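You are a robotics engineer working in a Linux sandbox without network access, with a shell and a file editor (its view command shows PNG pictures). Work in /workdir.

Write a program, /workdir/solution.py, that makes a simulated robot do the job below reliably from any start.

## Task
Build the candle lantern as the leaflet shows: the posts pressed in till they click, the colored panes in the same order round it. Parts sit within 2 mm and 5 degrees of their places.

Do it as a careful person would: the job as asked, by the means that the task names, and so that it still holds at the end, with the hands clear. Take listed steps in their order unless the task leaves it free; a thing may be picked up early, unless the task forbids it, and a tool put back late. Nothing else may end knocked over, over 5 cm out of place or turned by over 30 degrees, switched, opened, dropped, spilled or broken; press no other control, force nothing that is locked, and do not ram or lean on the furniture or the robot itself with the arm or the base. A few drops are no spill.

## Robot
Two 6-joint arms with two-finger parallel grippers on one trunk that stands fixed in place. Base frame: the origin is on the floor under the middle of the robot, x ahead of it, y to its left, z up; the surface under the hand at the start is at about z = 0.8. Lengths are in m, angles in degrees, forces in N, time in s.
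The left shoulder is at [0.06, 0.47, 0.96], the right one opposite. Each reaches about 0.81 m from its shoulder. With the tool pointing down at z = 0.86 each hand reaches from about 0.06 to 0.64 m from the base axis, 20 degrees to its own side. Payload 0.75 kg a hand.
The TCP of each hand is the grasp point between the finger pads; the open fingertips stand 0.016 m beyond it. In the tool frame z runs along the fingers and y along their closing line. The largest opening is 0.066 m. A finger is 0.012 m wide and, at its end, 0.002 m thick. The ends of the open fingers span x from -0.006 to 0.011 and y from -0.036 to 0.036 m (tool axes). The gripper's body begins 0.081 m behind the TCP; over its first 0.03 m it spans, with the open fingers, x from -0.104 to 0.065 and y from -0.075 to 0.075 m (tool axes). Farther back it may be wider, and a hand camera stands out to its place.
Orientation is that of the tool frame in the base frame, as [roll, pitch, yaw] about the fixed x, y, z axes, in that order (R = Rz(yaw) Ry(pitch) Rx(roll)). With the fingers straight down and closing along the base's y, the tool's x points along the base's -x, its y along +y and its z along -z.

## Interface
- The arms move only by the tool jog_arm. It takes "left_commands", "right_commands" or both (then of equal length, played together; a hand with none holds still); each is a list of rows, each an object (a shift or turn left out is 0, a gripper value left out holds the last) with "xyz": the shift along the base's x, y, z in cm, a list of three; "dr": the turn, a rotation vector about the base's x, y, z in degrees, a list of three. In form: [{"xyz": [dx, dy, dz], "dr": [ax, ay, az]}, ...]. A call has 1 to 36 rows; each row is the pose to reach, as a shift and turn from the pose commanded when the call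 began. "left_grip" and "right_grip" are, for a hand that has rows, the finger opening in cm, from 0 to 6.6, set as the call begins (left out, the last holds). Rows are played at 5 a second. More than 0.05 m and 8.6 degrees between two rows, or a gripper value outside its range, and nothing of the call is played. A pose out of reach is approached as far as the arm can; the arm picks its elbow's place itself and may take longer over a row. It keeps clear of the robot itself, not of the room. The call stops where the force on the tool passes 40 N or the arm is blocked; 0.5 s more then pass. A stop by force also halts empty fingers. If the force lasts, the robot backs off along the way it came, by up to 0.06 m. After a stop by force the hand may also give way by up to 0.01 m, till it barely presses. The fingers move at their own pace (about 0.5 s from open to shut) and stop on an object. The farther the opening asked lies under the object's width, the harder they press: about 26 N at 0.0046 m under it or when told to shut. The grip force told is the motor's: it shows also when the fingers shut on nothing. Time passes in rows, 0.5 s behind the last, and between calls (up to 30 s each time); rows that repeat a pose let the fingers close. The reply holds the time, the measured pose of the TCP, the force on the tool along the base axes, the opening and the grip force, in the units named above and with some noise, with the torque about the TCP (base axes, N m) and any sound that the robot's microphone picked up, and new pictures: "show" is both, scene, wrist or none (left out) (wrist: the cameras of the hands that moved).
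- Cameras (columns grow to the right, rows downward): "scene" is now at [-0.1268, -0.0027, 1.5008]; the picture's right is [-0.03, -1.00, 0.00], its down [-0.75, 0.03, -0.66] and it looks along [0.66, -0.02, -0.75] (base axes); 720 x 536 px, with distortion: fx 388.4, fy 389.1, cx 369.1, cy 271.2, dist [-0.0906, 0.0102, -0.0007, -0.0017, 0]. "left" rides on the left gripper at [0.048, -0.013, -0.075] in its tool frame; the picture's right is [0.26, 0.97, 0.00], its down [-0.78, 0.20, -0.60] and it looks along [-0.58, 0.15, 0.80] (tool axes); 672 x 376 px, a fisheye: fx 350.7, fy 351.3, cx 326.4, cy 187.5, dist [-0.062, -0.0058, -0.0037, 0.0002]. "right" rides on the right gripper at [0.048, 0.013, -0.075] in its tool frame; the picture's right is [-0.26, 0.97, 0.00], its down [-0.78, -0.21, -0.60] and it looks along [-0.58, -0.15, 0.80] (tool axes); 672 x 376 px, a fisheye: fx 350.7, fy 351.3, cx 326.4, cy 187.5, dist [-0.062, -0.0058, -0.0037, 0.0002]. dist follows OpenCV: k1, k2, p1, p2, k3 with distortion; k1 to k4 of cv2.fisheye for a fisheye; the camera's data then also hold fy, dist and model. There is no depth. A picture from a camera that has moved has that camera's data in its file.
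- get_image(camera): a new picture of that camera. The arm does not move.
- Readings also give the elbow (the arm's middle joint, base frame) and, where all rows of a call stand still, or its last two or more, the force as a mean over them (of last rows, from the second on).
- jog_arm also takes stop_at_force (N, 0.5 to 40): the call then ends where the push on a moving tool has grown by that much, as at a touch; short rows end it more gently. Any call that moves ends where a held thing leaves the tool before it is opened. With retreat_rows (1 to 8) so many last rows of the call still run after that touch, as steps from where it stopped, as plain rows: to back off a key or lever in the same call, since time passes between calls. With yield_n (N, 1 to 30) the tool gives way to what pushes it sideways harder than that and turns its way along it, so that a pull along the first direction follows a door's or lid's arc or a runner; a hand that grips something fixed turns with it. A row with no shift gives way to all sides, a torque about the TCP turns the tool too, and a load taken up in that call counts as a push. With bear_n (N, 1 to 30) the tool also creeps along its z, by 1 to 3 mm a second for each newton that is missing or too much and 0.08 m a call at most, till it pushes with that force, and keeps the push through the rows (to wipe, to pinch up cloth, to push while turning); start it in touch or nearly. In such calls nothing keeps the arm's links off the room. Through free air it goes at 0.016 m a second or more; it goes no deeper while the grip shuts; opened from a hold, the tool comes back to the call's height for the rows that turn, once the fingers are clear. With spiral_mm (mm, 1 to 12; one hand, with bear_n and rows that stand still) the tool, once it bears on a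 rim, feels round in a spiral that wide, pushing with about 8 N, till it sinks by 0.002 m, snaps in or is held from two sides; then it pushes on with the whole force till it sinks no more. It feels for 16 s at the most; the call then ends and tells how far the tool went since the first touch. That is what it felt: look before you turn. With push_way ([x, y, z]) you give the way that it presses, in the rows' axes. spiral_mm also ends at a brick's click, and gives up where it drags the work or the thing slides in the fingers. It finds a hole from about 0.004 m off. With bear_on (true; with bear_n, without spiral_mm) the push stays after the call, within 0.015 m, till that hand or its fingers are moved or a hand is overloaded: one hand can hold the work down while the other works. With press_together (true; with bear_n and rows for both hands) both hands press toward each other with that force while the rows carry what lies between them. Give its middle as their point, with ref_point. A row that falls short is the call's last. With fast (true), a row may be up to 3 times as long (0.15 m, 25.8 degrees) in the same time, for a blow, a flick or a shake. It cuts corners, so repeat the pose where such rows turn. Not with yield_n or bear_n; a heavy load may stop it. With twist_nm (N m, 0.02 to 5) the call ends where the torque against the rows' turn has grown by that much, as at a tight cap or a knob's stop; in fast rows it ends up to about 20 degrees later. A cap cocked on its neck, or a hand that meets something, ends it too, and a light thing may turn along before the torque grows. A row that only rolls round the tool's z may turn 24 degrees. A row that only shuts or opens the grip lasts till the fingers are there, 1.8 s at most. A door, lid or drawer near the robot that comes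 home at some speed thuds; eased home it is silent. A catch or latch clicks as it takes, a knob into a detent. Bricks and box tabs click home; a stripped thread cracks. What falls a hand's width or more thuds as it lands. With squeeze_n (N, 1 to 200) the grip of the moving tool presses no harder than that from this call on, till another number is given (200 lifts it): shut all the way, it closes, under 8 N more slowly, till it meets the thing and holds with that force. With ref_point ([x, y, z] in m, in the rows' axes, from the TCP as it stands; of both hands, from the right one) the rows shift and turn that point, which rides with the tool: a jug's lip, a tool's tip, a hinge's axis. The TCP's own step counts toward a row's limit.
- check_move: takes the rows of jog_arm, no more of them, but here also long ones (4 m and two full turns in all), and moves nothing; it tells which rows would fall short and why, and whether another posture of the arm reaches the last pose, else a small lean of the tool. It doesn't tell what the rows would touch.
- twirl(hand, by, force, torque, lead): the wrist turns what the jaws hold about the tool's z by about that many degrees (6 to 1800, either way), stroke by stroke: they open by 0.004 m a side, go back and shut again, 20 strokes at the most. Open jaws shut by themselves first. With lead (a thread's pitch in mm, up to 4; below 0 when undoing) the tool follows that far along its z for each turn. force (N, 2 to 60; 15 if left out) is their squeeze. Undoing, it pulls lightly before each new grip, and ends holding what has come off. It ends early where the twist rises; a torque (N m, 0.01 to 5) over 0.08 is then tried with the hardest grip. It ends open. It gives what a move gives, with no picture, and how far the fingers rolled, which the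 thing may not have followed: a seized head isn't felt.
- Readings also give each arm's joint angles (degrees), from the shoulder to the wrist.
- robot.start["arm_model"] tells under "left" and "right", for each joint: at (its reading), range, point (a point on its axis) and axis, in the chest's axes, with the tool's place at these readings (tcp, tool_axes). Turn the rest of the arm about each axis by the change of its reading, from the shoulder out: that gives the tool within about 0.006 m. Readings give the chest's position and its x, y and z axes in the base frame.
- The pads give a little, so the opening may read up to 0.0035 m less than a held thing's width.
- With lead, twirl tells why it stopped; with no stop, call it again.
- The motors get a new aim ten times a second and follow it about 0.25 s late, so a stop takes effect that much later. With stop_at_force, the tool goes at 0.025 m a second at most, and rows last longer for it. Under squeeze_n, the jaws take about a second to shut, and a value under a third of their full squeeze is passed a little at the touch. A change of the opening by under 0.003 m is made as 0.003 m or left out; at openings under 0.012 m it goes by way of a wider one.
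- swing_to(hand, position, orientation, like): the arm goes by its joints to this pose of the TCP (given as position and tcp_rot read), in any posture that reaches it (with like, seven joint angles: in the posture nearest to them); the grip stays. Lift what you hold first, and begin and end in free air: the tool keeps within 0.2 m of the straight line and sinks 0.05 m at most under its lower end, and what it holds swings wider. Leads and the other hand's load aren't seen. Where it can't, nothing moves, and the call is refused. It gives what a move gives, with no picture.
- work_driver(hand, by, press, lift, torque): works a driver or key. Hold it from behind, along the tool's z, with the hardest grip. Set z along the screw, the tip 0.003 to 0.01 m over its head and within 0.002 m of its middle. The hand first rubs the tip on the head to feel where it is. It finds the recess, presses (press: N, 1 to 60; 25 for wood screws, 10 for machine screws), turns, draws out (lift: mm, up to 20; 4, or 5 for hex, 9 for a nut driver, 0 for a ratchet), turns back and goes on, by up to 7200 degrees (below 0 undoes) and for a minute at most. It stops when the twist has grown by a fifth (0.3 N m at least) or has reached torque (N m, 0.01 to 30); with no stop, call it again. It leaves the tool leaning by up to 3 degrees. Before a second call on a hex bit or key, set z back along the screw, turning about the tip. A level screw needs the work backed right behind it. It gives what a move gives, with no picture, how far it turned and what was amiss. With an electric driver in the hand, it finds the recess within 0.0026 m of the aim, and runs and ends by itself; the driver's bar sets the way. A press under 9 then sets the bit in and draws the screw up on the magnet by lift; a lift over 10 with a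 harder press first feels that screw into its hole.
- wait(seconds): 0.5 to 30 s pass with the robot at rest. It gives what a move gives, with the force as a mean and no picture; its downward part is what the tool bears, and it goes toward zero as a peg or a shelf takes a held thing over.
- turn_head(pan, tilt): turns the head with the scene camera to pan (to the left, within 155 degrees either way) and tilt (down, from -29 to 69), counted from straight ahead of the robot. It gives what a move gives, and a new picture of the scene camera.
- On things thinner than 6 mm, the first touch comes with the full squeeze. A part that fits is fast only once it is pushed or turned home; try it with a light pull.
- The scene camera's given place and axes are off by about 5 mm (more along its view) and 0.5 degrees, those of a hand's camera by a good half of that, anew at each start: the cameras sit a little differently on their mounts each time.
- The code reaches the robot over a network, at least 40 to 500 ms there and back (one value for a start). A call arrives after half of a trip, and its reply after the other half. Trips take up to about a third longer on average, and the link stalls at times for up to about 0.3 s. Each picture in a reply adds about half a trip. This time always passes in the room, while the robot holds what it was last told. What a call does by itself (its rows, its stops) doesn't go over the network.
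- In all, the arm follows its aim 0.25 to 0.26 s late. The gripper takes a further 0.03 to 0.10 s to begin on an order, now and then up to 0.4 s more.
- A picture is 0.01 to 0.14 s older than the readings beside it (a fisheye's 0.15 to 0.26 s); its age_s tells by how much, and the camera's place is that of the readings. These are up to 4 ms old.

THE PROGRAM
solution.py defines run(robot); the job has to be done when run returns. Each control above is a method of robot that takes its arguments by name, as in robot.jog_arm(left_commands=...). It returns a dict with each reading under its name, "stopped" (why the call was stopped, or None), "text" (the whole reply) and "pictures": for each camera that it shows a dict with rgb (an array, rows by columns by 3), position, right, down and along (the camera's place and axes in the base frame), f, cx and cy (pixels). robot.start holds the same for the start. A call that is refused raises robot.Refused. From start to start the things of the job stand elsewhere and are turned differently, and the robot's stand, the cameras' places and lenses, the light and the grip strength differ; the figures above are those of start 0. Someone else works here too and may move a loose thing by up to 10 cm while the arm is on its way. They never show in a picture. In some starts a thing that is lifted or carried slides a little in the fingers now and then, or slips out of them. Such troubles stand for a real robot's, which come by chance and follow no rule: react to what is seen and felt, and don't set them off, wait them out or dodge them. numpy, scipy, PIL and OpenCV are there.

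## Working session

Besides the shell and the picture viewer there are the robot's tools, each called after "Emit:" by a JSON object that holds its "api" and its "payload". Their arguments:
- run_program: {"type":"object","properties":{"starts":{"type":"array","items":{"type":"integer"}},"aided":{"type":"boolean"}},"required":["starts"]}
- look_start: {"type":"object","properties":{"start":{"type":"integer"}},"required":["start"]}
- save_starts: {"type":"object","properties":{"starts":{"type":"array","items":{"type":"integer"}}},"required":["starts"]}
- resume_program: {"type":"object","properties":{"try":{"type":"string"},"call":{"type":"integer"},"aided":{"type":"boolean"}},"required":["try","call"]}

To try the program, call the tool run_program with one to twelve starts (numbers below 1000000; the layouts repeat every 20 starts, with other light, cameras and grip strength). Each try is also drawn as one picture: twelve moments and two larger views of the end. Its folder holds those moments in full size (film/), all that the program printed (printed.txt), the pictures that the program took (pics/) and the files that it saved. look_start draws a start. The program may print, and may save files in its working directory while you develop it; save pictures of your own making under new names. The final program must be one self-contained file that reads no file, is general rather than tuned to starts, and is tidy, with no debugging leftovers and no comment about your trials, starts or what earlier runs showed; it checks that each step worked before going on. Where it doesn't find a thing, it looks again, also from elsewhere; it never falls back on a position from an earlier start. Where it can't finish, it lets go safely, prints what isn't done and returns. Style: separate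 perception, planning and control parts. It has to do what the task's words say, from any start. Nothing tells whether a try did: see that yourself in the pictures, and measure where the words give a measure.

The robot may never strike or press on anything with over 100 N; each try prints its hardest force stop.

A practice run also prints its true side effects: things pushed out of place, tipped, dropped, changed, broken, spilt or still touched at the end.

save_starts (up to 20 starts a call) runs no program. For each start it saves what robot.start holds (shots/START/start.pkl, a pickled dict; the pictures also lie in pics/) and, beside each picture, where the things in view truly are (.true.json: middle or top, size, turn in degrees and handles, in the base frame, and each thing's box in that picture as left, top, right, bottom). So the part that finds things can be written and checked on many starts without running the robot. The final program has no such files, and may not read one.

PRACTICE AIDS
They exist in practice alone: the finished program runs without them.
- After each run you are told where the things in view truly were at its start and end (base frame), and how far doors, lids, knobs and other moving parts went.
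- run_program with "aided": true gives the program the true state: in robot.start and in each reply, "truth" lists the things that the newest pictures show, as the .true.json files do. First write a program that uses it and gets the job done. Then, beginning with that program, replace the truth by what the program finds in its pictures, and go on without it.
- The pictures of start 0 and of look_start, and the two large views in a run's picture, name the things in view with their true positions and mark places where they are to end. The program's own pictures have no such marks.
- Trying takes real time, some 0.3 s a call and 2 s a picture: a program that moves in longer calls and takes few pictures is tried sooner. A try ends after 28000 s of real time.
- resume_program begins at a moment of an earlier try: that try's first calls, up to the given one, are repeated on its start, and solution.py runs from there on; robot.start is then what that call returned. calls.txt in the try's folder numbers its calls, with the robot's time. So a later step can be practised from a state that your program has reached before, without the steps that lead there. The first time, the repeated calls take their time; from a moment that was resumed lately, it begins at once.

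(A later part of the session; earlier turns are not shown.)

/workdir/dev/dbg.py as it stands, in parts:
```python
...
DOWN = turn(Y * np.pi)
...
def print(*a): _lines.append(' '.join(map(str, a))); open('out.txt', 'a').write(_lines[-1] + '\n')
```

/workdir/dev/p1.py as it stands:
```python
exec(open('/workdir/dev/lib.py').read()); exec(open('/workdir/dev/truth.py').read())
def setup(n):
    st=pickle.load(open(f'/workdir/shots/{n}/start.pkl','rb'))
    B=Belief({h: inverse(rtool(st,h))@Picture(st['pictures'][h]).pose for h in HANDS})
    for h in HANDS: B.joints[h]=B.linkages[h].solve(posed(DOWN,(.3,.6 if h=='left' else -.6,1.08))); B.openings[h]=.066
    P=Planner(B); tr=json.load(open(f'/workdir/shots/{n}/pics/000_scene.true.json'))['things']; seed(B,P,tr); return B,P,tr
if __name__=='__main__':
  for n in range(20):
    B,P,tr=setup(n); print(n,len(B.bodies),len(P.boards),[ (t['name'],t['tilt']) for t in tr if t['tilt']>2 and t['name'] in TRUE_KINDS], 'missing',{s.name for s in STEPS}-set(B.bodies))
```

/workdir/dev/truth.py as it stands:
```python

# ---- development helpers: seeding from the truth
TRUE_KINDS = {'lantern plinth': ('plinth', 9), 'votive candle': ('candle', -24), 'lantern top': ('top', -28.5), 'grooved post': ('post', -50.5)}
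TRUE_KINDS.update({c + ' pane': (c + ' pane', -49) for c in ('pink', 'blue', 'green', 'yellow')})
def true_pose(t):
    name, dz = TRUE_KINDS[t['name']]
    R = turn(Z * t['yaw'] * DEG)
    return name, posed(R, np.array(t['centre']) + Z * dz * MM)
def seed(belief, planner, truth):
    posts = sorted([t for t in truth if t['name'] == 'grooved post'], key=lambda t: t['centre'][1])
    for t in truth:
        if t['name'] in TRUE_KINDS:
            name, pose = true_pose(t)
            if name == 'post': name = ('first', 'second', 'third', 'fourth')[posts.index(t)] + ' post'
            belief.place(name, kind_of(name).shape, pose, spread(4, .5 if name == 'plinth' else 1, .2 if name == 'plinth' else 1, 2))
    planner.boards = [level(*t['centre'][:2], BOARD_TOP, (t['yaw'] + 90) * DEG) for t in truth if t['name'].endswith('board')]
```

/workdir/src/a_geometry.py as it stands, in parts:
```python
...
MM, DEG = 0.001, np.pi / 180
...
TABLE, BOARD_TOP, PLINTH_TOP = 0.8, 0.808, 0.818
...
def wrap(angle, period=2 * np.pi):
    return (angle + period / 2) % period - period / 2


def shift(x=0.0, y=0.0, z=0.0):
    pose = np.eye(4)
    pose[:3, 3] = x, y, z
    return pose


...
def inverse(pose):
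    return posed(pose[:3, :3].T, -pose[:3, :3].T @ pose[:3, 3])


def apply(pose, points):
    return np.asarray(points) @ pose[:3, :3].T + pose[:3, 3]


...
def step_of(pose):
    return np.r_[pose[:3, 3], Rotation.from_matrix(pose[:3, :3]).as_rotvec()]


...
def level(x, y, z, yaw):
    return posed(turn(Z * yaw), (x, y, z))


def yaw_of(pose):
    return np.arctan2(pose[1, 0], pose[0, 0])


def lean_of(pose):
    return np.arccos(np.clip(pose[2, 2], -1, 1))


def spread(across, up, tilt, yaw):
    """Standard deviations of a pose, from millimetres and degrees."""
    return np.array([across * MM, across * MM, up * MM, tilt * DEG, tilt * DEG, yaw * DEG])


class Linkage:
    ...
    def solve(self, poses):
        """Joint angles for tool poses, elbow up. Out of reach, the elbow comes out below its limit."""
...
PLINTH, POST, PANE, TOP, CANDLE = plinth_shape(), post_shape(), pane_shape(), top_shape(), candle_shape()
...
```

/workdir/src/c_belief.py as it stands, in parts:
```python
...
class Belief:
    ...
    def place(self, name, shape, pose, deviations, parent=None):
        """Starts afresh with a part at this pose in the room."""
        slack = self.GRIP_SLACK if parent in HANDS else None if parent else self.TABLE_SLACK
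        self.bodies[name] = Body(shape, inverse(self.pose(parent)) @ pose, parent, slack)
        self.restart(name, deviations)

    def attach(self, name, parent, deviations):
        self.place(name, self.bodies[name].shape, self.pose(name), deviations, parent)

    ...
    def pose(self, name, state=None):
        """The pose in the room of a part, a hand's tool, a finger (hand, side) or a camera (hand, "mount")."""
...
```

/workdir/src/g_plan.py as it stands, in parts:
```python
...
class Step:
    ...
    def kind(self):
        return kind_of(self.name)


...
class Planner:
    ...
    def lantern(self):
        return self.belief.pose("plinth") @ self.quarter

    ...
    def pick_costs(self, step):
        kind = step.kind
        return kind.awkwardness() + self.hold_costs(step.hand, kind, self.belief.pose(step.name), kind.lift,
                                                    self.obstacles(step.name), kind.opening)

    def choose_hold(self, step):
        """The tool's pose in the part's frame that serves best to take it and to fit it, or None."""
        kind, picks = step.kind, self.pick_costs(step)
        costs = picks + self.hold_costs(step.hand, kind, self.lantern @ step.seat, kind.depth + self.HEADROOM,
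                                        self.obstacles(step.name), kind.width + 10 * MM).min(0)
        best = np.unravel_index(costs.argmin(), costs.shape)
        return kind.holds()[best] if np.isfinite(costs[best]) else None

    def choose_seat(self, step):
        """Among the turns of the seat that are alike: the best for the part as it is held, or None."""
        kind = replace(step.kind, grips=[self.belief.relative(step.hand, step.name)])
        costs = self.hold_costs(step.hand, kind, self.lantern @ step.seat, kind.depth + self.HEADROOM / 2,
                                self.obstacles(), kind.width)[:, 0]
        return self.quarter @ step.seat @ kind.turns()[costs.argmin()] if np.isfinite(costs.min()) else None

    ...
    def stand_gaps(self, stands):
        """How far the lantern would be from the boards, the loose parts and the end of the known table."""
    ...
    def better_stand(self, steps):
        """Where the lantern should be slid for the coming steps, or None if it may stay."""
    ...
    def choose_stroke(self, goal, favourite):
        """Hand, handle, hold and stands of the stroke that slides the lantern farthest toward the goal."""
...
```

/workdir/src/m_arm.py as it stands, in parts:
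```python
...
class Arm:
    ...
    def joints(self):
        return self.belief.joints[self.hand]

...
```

```bash
cd /workdir && cat > dev/p2.py <<'EOF'
__name__='x'
exec(open('/workdir/dev/p1.py').read())
for n in range(20):
    B,P,tr=setup(n); o=[]
    for b in tr:
        if b['name'].endswith('board'):
            key='post' if 'post' in b['name'] else 'pane'
            c=np.mean([t['centre'] for t in tr if t['name'].endswith(key)],0)
            T=level(*b['centre'][:2],0,(b['yaw']+90)*DEG); o.append((key,apply(inverse(T),c)[:2].round(4).tolist(),b['yaw'],b['centre'][:2]))
    print(n,o)
    print('    ',[(t['name'],t['centre'][:2],t['size']) for t in tr if t['name'] not in TRUE_KINDS and not t['name'].endswith('board')])
EOF
python3 dev/p2.py
```

```text
0 [('post', [0.055, 0.0009], -92.0, [0.382, 0.311]), ('pane', [0.0001, -0.0653], -91.0, [0.368, -0.259])]
     [('self-inking stamp', [0.55, 0.17], [0.06, 0.034, 0.07]), ('open ink pad', [0.555, 0.06], [0.11, 0.07, 0.014]), ('rubber stamp', [0.55, 0.25], [0.06, 0.034, 0.068])]
1 [('pane', [-0.0001, -0.0655], -89.0, [0.44, -0.148]), ('post', [0.0551, 0.0001], -87.0, [0.418, 0.433])]
     [('leaflet', [0.658, -0.14], [0.42, 0.193, 0.265]), ('open ink pad', [0.605, 0.16], [0.11, 0.07, 0.014]), ('self-inking stamp', [0.6, 0.27], [0.06, 0.034, 0.07])]
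2 [('post', [0.055, -0.0], -90.0, [0.38, 0.26]), ('pane', [0.0002, -0.0652], -95.0, [0.368, -0.325])]
     [('self-inking stamp', [0.55, 0.12], [0.06, 0.034, 0.07]), ('open ink pad', [0.555, 0.01], [0.11, 0.07, 0.014]), ('rubber stamp', [0.55, 0.2], [0.06, 0.034, 0.068])]
3 [('pane', [-0.0001, -0.0648], -93.0, [0.378, -0.231]), ('post', [0.0553, 0.0003], -88.0, [0.378, 0.347])]
     [('self-inking stamp', [0.55, 0.22], [0.06, 0.034, 0.07]), ('rubber stamp', [0.55, 0.3], [0.06, 0.034, 0.068]), ('open ink pad', [0.555, 0.11], [0.11, 0.07, 0.014])]
4 [('pane', [-0.0001, -0.0648], -89.0, [0.381, -0.205]), ('post', [0.0555, -0.0], -91.0, [0.369, 0.391])]
     [('leaflet', [0.608, -0.19], [0.42, 0.193, 0.265]), ('self-inking stamp', [0.55, 0.22], [0.06, 0.034, 0.07]), ('open ink pad', [0.555, 0.11], [0.11, 0.07, 0.014])]
5 [('pane', [-0.0008, -0.0653], -95.0, [0.369, -0.276]), ('post', [0.055, 0.0], -89.0, [0.357, 0.344])]
     [('leaflet', [0.608, -0.24], [0.42, 0.193, 0.265]), ('self-inking stamp', [0.55, 0.17], [0.06, 0.034, 0.07]), ('open ink pad', [0.555, 0.06], [0.11, 0.07, 0.014])]
6 [('pane', [0.0004, -0.0646], -93.0, [0.48, -0.351])]
     [('card blank', [0.67, 0.605], [0.148, 0.105, 0.001]), ('booklet', [0.69, 0.765], [0.105, 0.148, 0.002]), ('gift tag', [0.68, 0.465], [0.06, 0.11, 0.001])]
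7 [('pane', [-0.0003, -0.0645], -88.0, [0.471, -0.379])]
     [('card blank', [0.67, 0.605], [0.148, 0.105, 0.001]), ('booklet', [0.69, 0.765], [0.105, 0.148, 0.002]), ('gift tag', [0.68, 0.465], [0.06, 0.11, 0.001]), ('leaflet', [0.708, -0.34], [0.42, 0.193, 0.265])]
8 [('pane', [-0.0008, -0.0643], -92.0, [0.366, -0.183]), ('post', [0.0551, -0.0001], -93.0, [0.371, 0.432])]
     [('leaflet', [0.596, -0.143], [0.42, 0.193, 0.265]), ('self-inking stamp', [0.55, 0.27], [0.06, 0.034, 0.07]), ('open ink pad', [0.555, 0.16], [0.11, 0.07, 0.014])]
9 [('pane', [0.0, -0.065], -90.0, [0.414, -0.36])]
     [('card blank', [0.62, 0.655], [0.148, 0.105, 0.001]), ('leaflet', [0.658, -0.29], [0.42, 0.193, 0.265]), ('gift tag', [0.63, 0.515], [0.06, 0.11, 0.001]), ('booklet', [0.64, 0.815], [0.105, 0.148, 0.002])]
10 []
     [('card blank', [0.72, 0.705], [0.148, 0.105, 0.001])]
11 [('post', [0.0547, -0.001], -90.0, [0.38, 0.222]), ('pane', [0.0001, -0.0646], -93.0, [0.381, -0.328])]
     [('self-inking stamp', [0.55, 0.12], [0.06, 0.034, 0.07]), ('open ink pad', [0.555, 0.01], [0.11, 0.07, 0.014]), ('rubber stamp', [0.55, 0.2], [0.06, 0.034, 0.068])]
12 [('pane', [0.0004, -0.0648], -93.0, [0.38, -0.214]), ('post', [0.0555, 0.001], -91.0, [0.378, 0.36])]
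     [('self-inking stamp', [0.55, 0.22], [0.06, 0.034, 0.07]), ('rubber stamp', [0.55, 0.3], [0.06, 0.034, 0.068]), ('open ink pad', [0.555, 0.11], [0.11, 0.07, 0.014])]
13 [('pane', [0.0006, -0.0651], -87.0, [0.472, -0.275])]
     [('card blank', [0.67, 0.705], [0.148, 0.105, 0.001]), ('leaflet', [0.708, -0.24], [0.42, 0.193, 0.265]), ('gift tag', [0.68, 0.565], [0.06, 0.11, 0.001]), ('gift tag', [0.67, 0.485], [0.06, 0.11, 0.001])]
14 [('pane', [0.0, -0.065], -90.0, [0.48, -0.37])]
     [('card blank', [0.67, 0.605], [0.148, 0.105, 0.001]), ('booklet', [0.69, 0.765], [0.105, 0.148, 0.002]), ('gift tag', [0.68, 0.465], [0.06, 0.11, 0.001]), ('leaflet', [0.708, -0.34], [0.42, 0.193, 0.265])]
15 [('post', [0.0553, 0.0], -90.0, [0.399, 0.379]), ('pane', [0.0004, -0.0651], -93.0, [0.417, -0.226])]
     [('self-inking stamp', [0.6, 0.22], [0.06, 0.034, 0.07]), ('rubber stamp', [0.6, 0.3], [0.06, 0.034, 0.068]), ('open ink pad', [0.605, 0.11], [0.11, 0.07, 0.014])]
16 [('pane', [0.0, -0.065], -90.0, [0.432, -0.236]), ('post', [0.055, -0.0009], -88.0, [0.404, 0.349])]
     [('self-inking stamp', [0.6, 0.22], [0.06, 0.034, 0.07]), ('leaflet', [0.658, -0.19], [0.42, 0.193, 0.265]), ('open ink pad', [0.605, 0.11], [0.11, 0.07, 0.014])]
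17 [('pane', [-0.0001, -0.0655], -89.0, [0.483, -0.194]), ('post', [0.055, 0.0], -90.0, [0.48, 0.36])]
     [('self-inking stamp', [0.65, 0.22], [0.06, 0.034, 0.07])]
18 [('pane', [-0.0003, -0.065], -88.0, [0.361, -0.184]), ('post', [0.0545, -0.0002], -89.0, [0.378, 0.382])]
     [('self-inking stamp', [0.55, 0.27], [0.06, 0.034, 0.07]), ('rubber stamp', [0.55, 0.35], [0.06, 0.034, 0.068]), ('leaflet', [0.608, -0.14], [0.42, 0.193, 0.265])]
19 [('post', [0.055, -0.001], -90.0, [0.52, 0.371])]
     [('self-inking stamp', [0.7, 0.22], [0.06, 0.034, 0.07]), ('rubber stamp', [0.7, 0.3], [0.06, 0.034, 0.068]), ('open ink pad', [0.705, 0.11], [0.11, 0.07, 0.014]), ('rubber stamp', [0.7, 0.38], [0.06, 0.034, 0.068])]
```

```bash
cd /workdir && python3 - <<'EOF'
s=open('dev/truth.py').read()
s=s[:s.index('    planner.boards =')]+'''    posts = [belief.pose(n) for n in belief.bodies if n.endswith('post')]; panes = [belief.pose(n) for n in belief.bodies if n.endswith('pane')]
    planner.boards = [level(*np.mean(posts, 0)[:2, 3], BOARD_TOP, wrap(yaw_of(posts[0]), np.pi / 2)) @ shift(x=-.055), level(*np.mean(panes, 0)[:2, 3], BOARD_TOP, wrap(yaw_of(panes[0]), np.pi / 2)) @ shift(y=.065)]
'''
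open('dev/truth.py','w').write(s)
EOF
cat > dev/p3.py <<'EOF'
__name__='x'
exec(open('/workdir/dev/p1.py').read())
def desc(T): return '(%.3f %.3f %.0f)'%(*T[:2,3],yaw_of(T)/DEG)
for n in map(int,sys.argv[1:]):
    B,P,tr=setup(n); t0=time.process_time(); o=[]; print(n,'plinth',desc(P.lantern))
    for k,step in enumerate(STEPS):
        stage=[s for s in STEPS[k:] if s.hand==step.hand]
        goal=P.better_stand(stage)
        if goal is not None:
            print('   slide before',step.name,desc(P.lantern),'->',desc(goal),'t %.1f'%(time.process_time()-t0))
            for i in range(5):
                d=step_of(inverse(P.lantern)@goal)
                if np.linalg.norm(d[:3])<.006 and abs(d[5])<3*DEG: break
                st=P.choose_stroke(goal,step.hand)
                if st is None: print('      NO STROKE'); break
                hand,name,hold,stands=st
                print('      stroke',hand,name,'tilt %.0f'%(lean_of(hold@DOWN)/DEG),len(stands),desc(stands[-1]),'gap %.1f'%(P.stand_gaps(stands).min()/MM))
                B.place('plinth',PLINTH,stands[-1]@inverse(P.quarter),spread(1,1,1,1))
        hold=P.choose_hold(step)
        if hold is None: o.append(step.name+':NOHOLD(%s)'%np.isfinite(P.pick_costs(step)).sum()); B.place(step.name,step.kind.shape,P.lantern@step.seat,spread(1,1,1,1),'plinth'); continue
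        K=B.linkages[step.hand]; B.joints[step.hand]=K.solve(B.pose(step.name)@hold); q0=B.joints[step.hand]
        B.attach(step.name,step.hand,spread(1,1,1,1))
        seat=P.choose_seat(step)
        if seat is None: o.append(step.name+':NOSEAT'); seat=P.quarter@step.seat
        else: o.append('%s:%.0f/e%.0f,%.0f'%(step.name.split()[0],lean_of(hold@DOWN)/DEG,q0[2]/DEG,K.solve(B.pose('plinth')@seat@hold)[2]/DEG))
        B.place(step.name,step.kind.shape,B.pose('plinth')@seat,spread(1,1,1,1),'plinth')
    print('  ',' '.join(o),'t %.1f'%(time.process_time()-t0))
EOF
python3 dev/p3.py 0 1 2 3
```

```text
0 plinth (0.378 0.016 165)
   slide before pink pane (0.378 0.016 75) -> (0.335 -0.019 90) t 1.5
      stroke right fourth post tilt 0 6 (0.335 -0.019 90) gap 13.0
   candle:15/e128,59 first:0/e88,80 second:0/e98,48 third:0/e104,55 fourth:25/e108,48 pink:0/e99,74 blue:0/e120,77 green:15/e109,64 yellow:25/e122,60 top:0/e109,54 t 2.0
1 plinth (0.459 0.122 3)
   slide before pink pane (0.459 0.122 3) -> (0.389 0.101 3) t 1.7
      stroke right fourth post tilt 25 8 (0.389 0.101 3) gap 9.8
   slide before blue pane (0.389 0.101 3) -> (0.389 0.101 86) t 2.3
      stroke left third post tilt 0 15 (0.389 0.101 86) gap 7.2
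   slide before green pane (0.389 0.101 86) -> (0.389 0.101 -87) t 2.8
      stroke left first post tilt 0 33 (0.389 0.101 -87) gap 7.1
   slide before yellow pane (0.389 0.101 -87) -> (0.389 0.101 176) t 3.3
      stroke right first post tilt 38 18 (0.389 0.101 176) gap 7.2
   candle:15/e93,61 first:0/e93,61 second:15/e101,48 third:0/e101,87 fourth:0/e101,62 pink:35/e82,58 blue:35/e75,58 green:35/e60,58 yellow:35/e119,58 top:38/e90,54 t 3.5
2 plinth (0.344 0.000 -109)
   slide before pink pane (0.344 0.000 71) -> (0.334 -0.075 86) t 1.4
      stroke right second post tilt 0 8 (0.334 -0.075 86) gap 6.1
   candle:0/e47,57 first:25/e93,51 second:0/e91,55 third:0/e100,51 fourth:0/e106,81 pink:0/e106,89 blue:0/e126,91 green:0/e117,75 yellow:0/e135,68 top:0/e107,73 t 1.9
3 plinth (0.369 0.091 -1)
   slide before pink pane (0.369 0.091 89) -> (0.338 0.039 89) t 1.6
      stroke right fourth post tilt 15 7 (0.338 0.039 89) gap 11.9
   slide before yellow pane (0.338 0.039 89) -> (0.338 0.039 179) t 2.4
      stroke right third post tilt 15 16 (0.338 0.039 179) gap 7.4
   candle:15/e122,95 first:0/e93,79 second:0/e102,52 third:0/e108,98 fourth:0/e111,75 pink:15/e92,66 blue:15/e113,64 green:25/e98,58 yellow:15/e121,64 top:20/e105,56 t 2.7
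```

```bash
cd /workdir && (python3 dev/p3.py 4 5 6 7 8 9 10 11 > tmp/a.txt & python3 dev/p3.py 12 13 14 15 16 17 18 19 > tmp/b.txt; wait; cat tmp/a.txt tmp/b.txt)
```

```text
4 plinth (0.345 0.080 -114)
   slide before pink pane (0.345 0.080 -24) -> (0.335 0.055 -2) t 1.7
      stroke right second post tilt 0 5 (0.335 0.055 -2) gap 3.0
   slide before blue pane (0.335 0.055 -2) -> (0.335 0.055 -92) t 2.2
      stroke right first post tilt 0 17 (0.335 0.055 -92) gap 6.9
   candle:15/e126,90 first:0/e102,55 second:0/e108,84 third:0/e112,73 fourth:0/e112,99 pink:25/e81,73 blue:35/e99,65 green:25/e93,73 yellow:15/e117,60 top:25/e112,58 t 2.8
5 plinth (0.325 0.028 176)
   slide before pink pane (0.325 0.028 86) -> (0.333 -0.006 101) t 2.1
      stroke right third post tilt 0 4 (0.333 -0.006 101) gap 8.6
   candle:15/e136,87 first:0/e98,64 second:0/e107,92 third:15/e115,58 fourth:0/e116,73 pink:0/e102,76 blue:0/e122,75 green:25/e107,67 yellow:25/e124,63 top:0/e88,49 t 2.7
6 plinth (0.465 -0.051 -168)
   slide before pink pane (0.465 -0.051 12) -> (0.442 -0.111 4) t 1.8
      stroke right second post tilt 0 7 (0.442 -0.111 4) gap 8.2
   candle:30/e101,53 first:60/e92,46 second:38/e76,44 third:25/e77,41 fourth:15/e80,54 pink:0/e75,81 blue:15/e102,62 green:0/e90,79 yellow:25/e111,66 top:0/e78,56 t 2.4
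7 plinth (0.455 -0.069 14)
   slide before pink pane (0.455 -0.069 14) -> (0.436 -0.139 -1) t 1.9
      stroke right fourth post tilt 0 7 (0.436 -0.139 -1) gap 11.9
   candle:30/e91,48 first:60/e91,45 second:38/e75,37 third:25/e76,40 fourth:15/e79,49 pink:0/e78,80 blue:0/e106,64 green:0/e93,87 yellow:15/e117,68 top:0/e93,65 t 2.6
8 plinth (0.382 0.096 109)
   slide before pink pane (0.382 0.096 109) -> (0.328 0.058 94) t 2.1
      stroke right third post tilt 15 7 (0.328 0.058 94) gap 8.8
   slide before yellow pane (0.328 0.058 94) -> (0.328 0.058 176) t 3.2
      stroke right first post tilt 15 15 (0.328 0.058 176) gap 7.3
   candle:0/e138,79 first:0/e106,96 second:0/e111,85 third:0/e112,67 fourth:0/e110,52 pink:15/e88,61 blue:25/e124,74 green:35/e118,62 yellow:25/e109,73 top:20/e70,55 t 3.4
9 plinth (0.412 -0.011 107)
   slide before pink pane (0.412 -0.011 17) -> (0.376 -0.070 2) t 1.9
      stroke right second post tilt 0 7 (0.376 -0.070 2) gap 10.9
   candle:15/e108,58 first:38/e89,58 second:25/e92,55 third:15/e96,65 fourth:0/e97,60 pink:0/e94,84 blue:15/e118,64 green:0/e107,85 yellow:15/e128,68 top:0/e89,62 t 2.4
10 plinth (0.491 0.028 167)
   slide before candle (0.491 0.028 167) -> (0.492 0.077 -178) t 1.0
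      stroke left plinth tilt 0 6 (0.492 0.077 -178) gap 0.0
   slide before pink pane (0.492 0.077 -178) -> (0.492 -0.023 -178) t 2.6
      stroke right second post tilt 25 10 (0.492 -0.023 -178) gap 8.4
   slide before green pane (0.492 -0.023 -178) -> (0.492 -0.023 -88) t 3.5
      stroke right fourth post tilt 25 16 (0.492 -0.023 -88) gap 7.5
   candle:0/e30,39 first:38/e59,45 second:15/e57,55 third:15/e63,54 fourth:0/e64,69 pink pane:NOHOLD(8) blue:25/e81,61 green:25/e64,61 yellow:25/e94,61 top:25/e86,49 t 3.9
11 plinth (0.355 -0.042 -101)
   candle:15/e107,61 first:38/e95,44 second:15/e93,49 third:15/e102,52 fourth:0/e103,66 pink:0/e102,78 blue:0/e124,78 green:15/e112,70 yellow:25/e129,58 top:0/e121,58 t 2.1
12 plinth (0.346 0.075 -56)
   slide before yellow pane (0.346 0.075 34) -> (0.339 0.026 -86) t 2.9
      stroke right first post tilt 25 22 (0.339 0.026 -86) gap -4.5
   candle:0/e89,82 first:0/e96,58 second:0/e104,60 third:0/e108,92 fourth:0/e110,93 pink:25/e84,59 blue:35/e100,54 green:25/e95,65 yellow:0/e121,65 top:15/e114,52 t 3.2
13 plinth (0.435 -0.005 -20)
   slide before pink pane (0.435 -0.005 70) -> (0.431 -0.045 92) t 2.2
      stroke right fourth post tilt 0 5 (0.431 -0.045 92) gap -0.1
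   candle:15/e95,52 first:25/e77,54 second:38/e89,43 third:0/e83,59 fourth:15/e90,52 pink:0/e69,66 blue:0/e99,66 green:35/e78,64 yellow:35/e104,61 top:15/e85,52 t 2.8
14 plinth (0.443 -0.063 122)
   slide before candle (0.443 -0.063 122) -> (0.441 -0.030 92) t 1.1
      stroke left plinth tilt 30 7 (0.441 -0.030 92) gap -7.9
   candle:15/e109,41 first:60/e87,53 second:25/e67,41 third:25/e76,48 fourth:0/e74,50 pink:35/e72,56 blue:15/e103,66 green:35/e87,52 yellow:15/e115,65 top:20/e112,54 t 2.7
15 plinth (0.424 0.091 -33)
   slide before pink pane (0.424 0.091 -33) -> (0.368 0.054 -3) t 1.9
      stroke right second post tilt 15 7 (0.368 0.054 -3) gap 8.8
   slide before blue pane (0.368 0.054 -3) -> (0.368 0.054 -93) t 2.6
      stroke right second post tilt 15 17 (0.368 0.054 -93) gap 7.4
   candle:0/e123,67 first:0/e93,47 second:15/e104,61 third:0/e104,84 fourth:0/e106,77 pink:25/e75,68 blue:35/e95,58 green:25/e88,68 yellow:25/e108,62 top:25/e87,52 t 3.0
16 plinth (0.419 0.062 -102)
   slide before pink pane (0.419 0.062 -12) -> (0.378 0.004 -5) t 2.0
      stroke right fourth post tilt 15 7 (0.378 0.004 -5) gap 8.3
   slide before blue pane (0.378 0.004 -5) -> (0.378 0.004 -95) t 2.8
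      stroke right second post tilt 0 17 (0.378 0.004 -95) gap 7.6
   candle:15/e120,80 first:0/e87,52 second:25/e103,56 third:0/e102,82 fourth:0/e105,59 pink:15/e77,68 blue:25/e98,61 green:15/e91,68 yellow:0/e115,65 top:15/e107,52 t 3.2
17 plinth (0.498 0.087 -24)
   slide before pink pane (0.498 0.087 -24) -> (0.441 0.045 -2) t 1.6
      stroke right fourth post tilt 25 7 (0.441 0.045 -2) gap 11.4
   slide before blue pane (0.441 0.045 -2) -> (0.441 0.045 88) t 2.2
      stroke left first post tilt 0 16 (0.441 0.045 88) gap 6.9
   slide before green pane (0.441 0.045 88) -> (0.441 0.045 -92) t 2.9
      stroke left second post tilt 0 31 (0.441 0.045 -92) gap 6.9
   candle:15/e108,65 first:15/e74,44 second:25/e82,46 third:0/e81,66 fourth:0/e83,54 pink:35/e72,65 blue:35/e74,65 green:35/e58,65 yellow:35/e87,58 top:36/e100,59 t 3.3
18 plinth (0.352 0.118 -155)
   slide before pink pane (0.352 0.118 115) -> (0.329 0.046 93) t 1.8
      stroke right first post tilt 15 8 (0.329 0.046 93) gap 8.4
   slide before yellow pane (0.329 0.046 93) -> (0.329 0.046 -178) t 2.7
      stroke right second post tilt 15 16 (0.329 0.046 -178) gap 7.3
   candle:0/e126,91 first:0/e98,77 second:0/e106,104 third:0/e110,69 fourth:0/e111,97 pink:15/e88,65 blue:15/e109,63 green:35/e89,67 yellow:15/e117,63 top:20/e71,58 t 2.9
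19 plinth (0.527 0.084 -27)
   slide before top (0.527 0.084 -27) -> (0.483 0.057 -4) t 4.8
      stroke left pink pane tilt 0 6 (0.483 0.057 -4) gap 8.3
   candle:15/e84,54 first:25/e64,47 second:38/e71,57 third:0/e68,53 fourth:15/e68,65 pink pane:NOHOLD(4) blue pane:NOHOLD(8) green pane:NOHOLD(8) yellow pane:NOHOLD(8) top:38/e78,44 t 4.9
```

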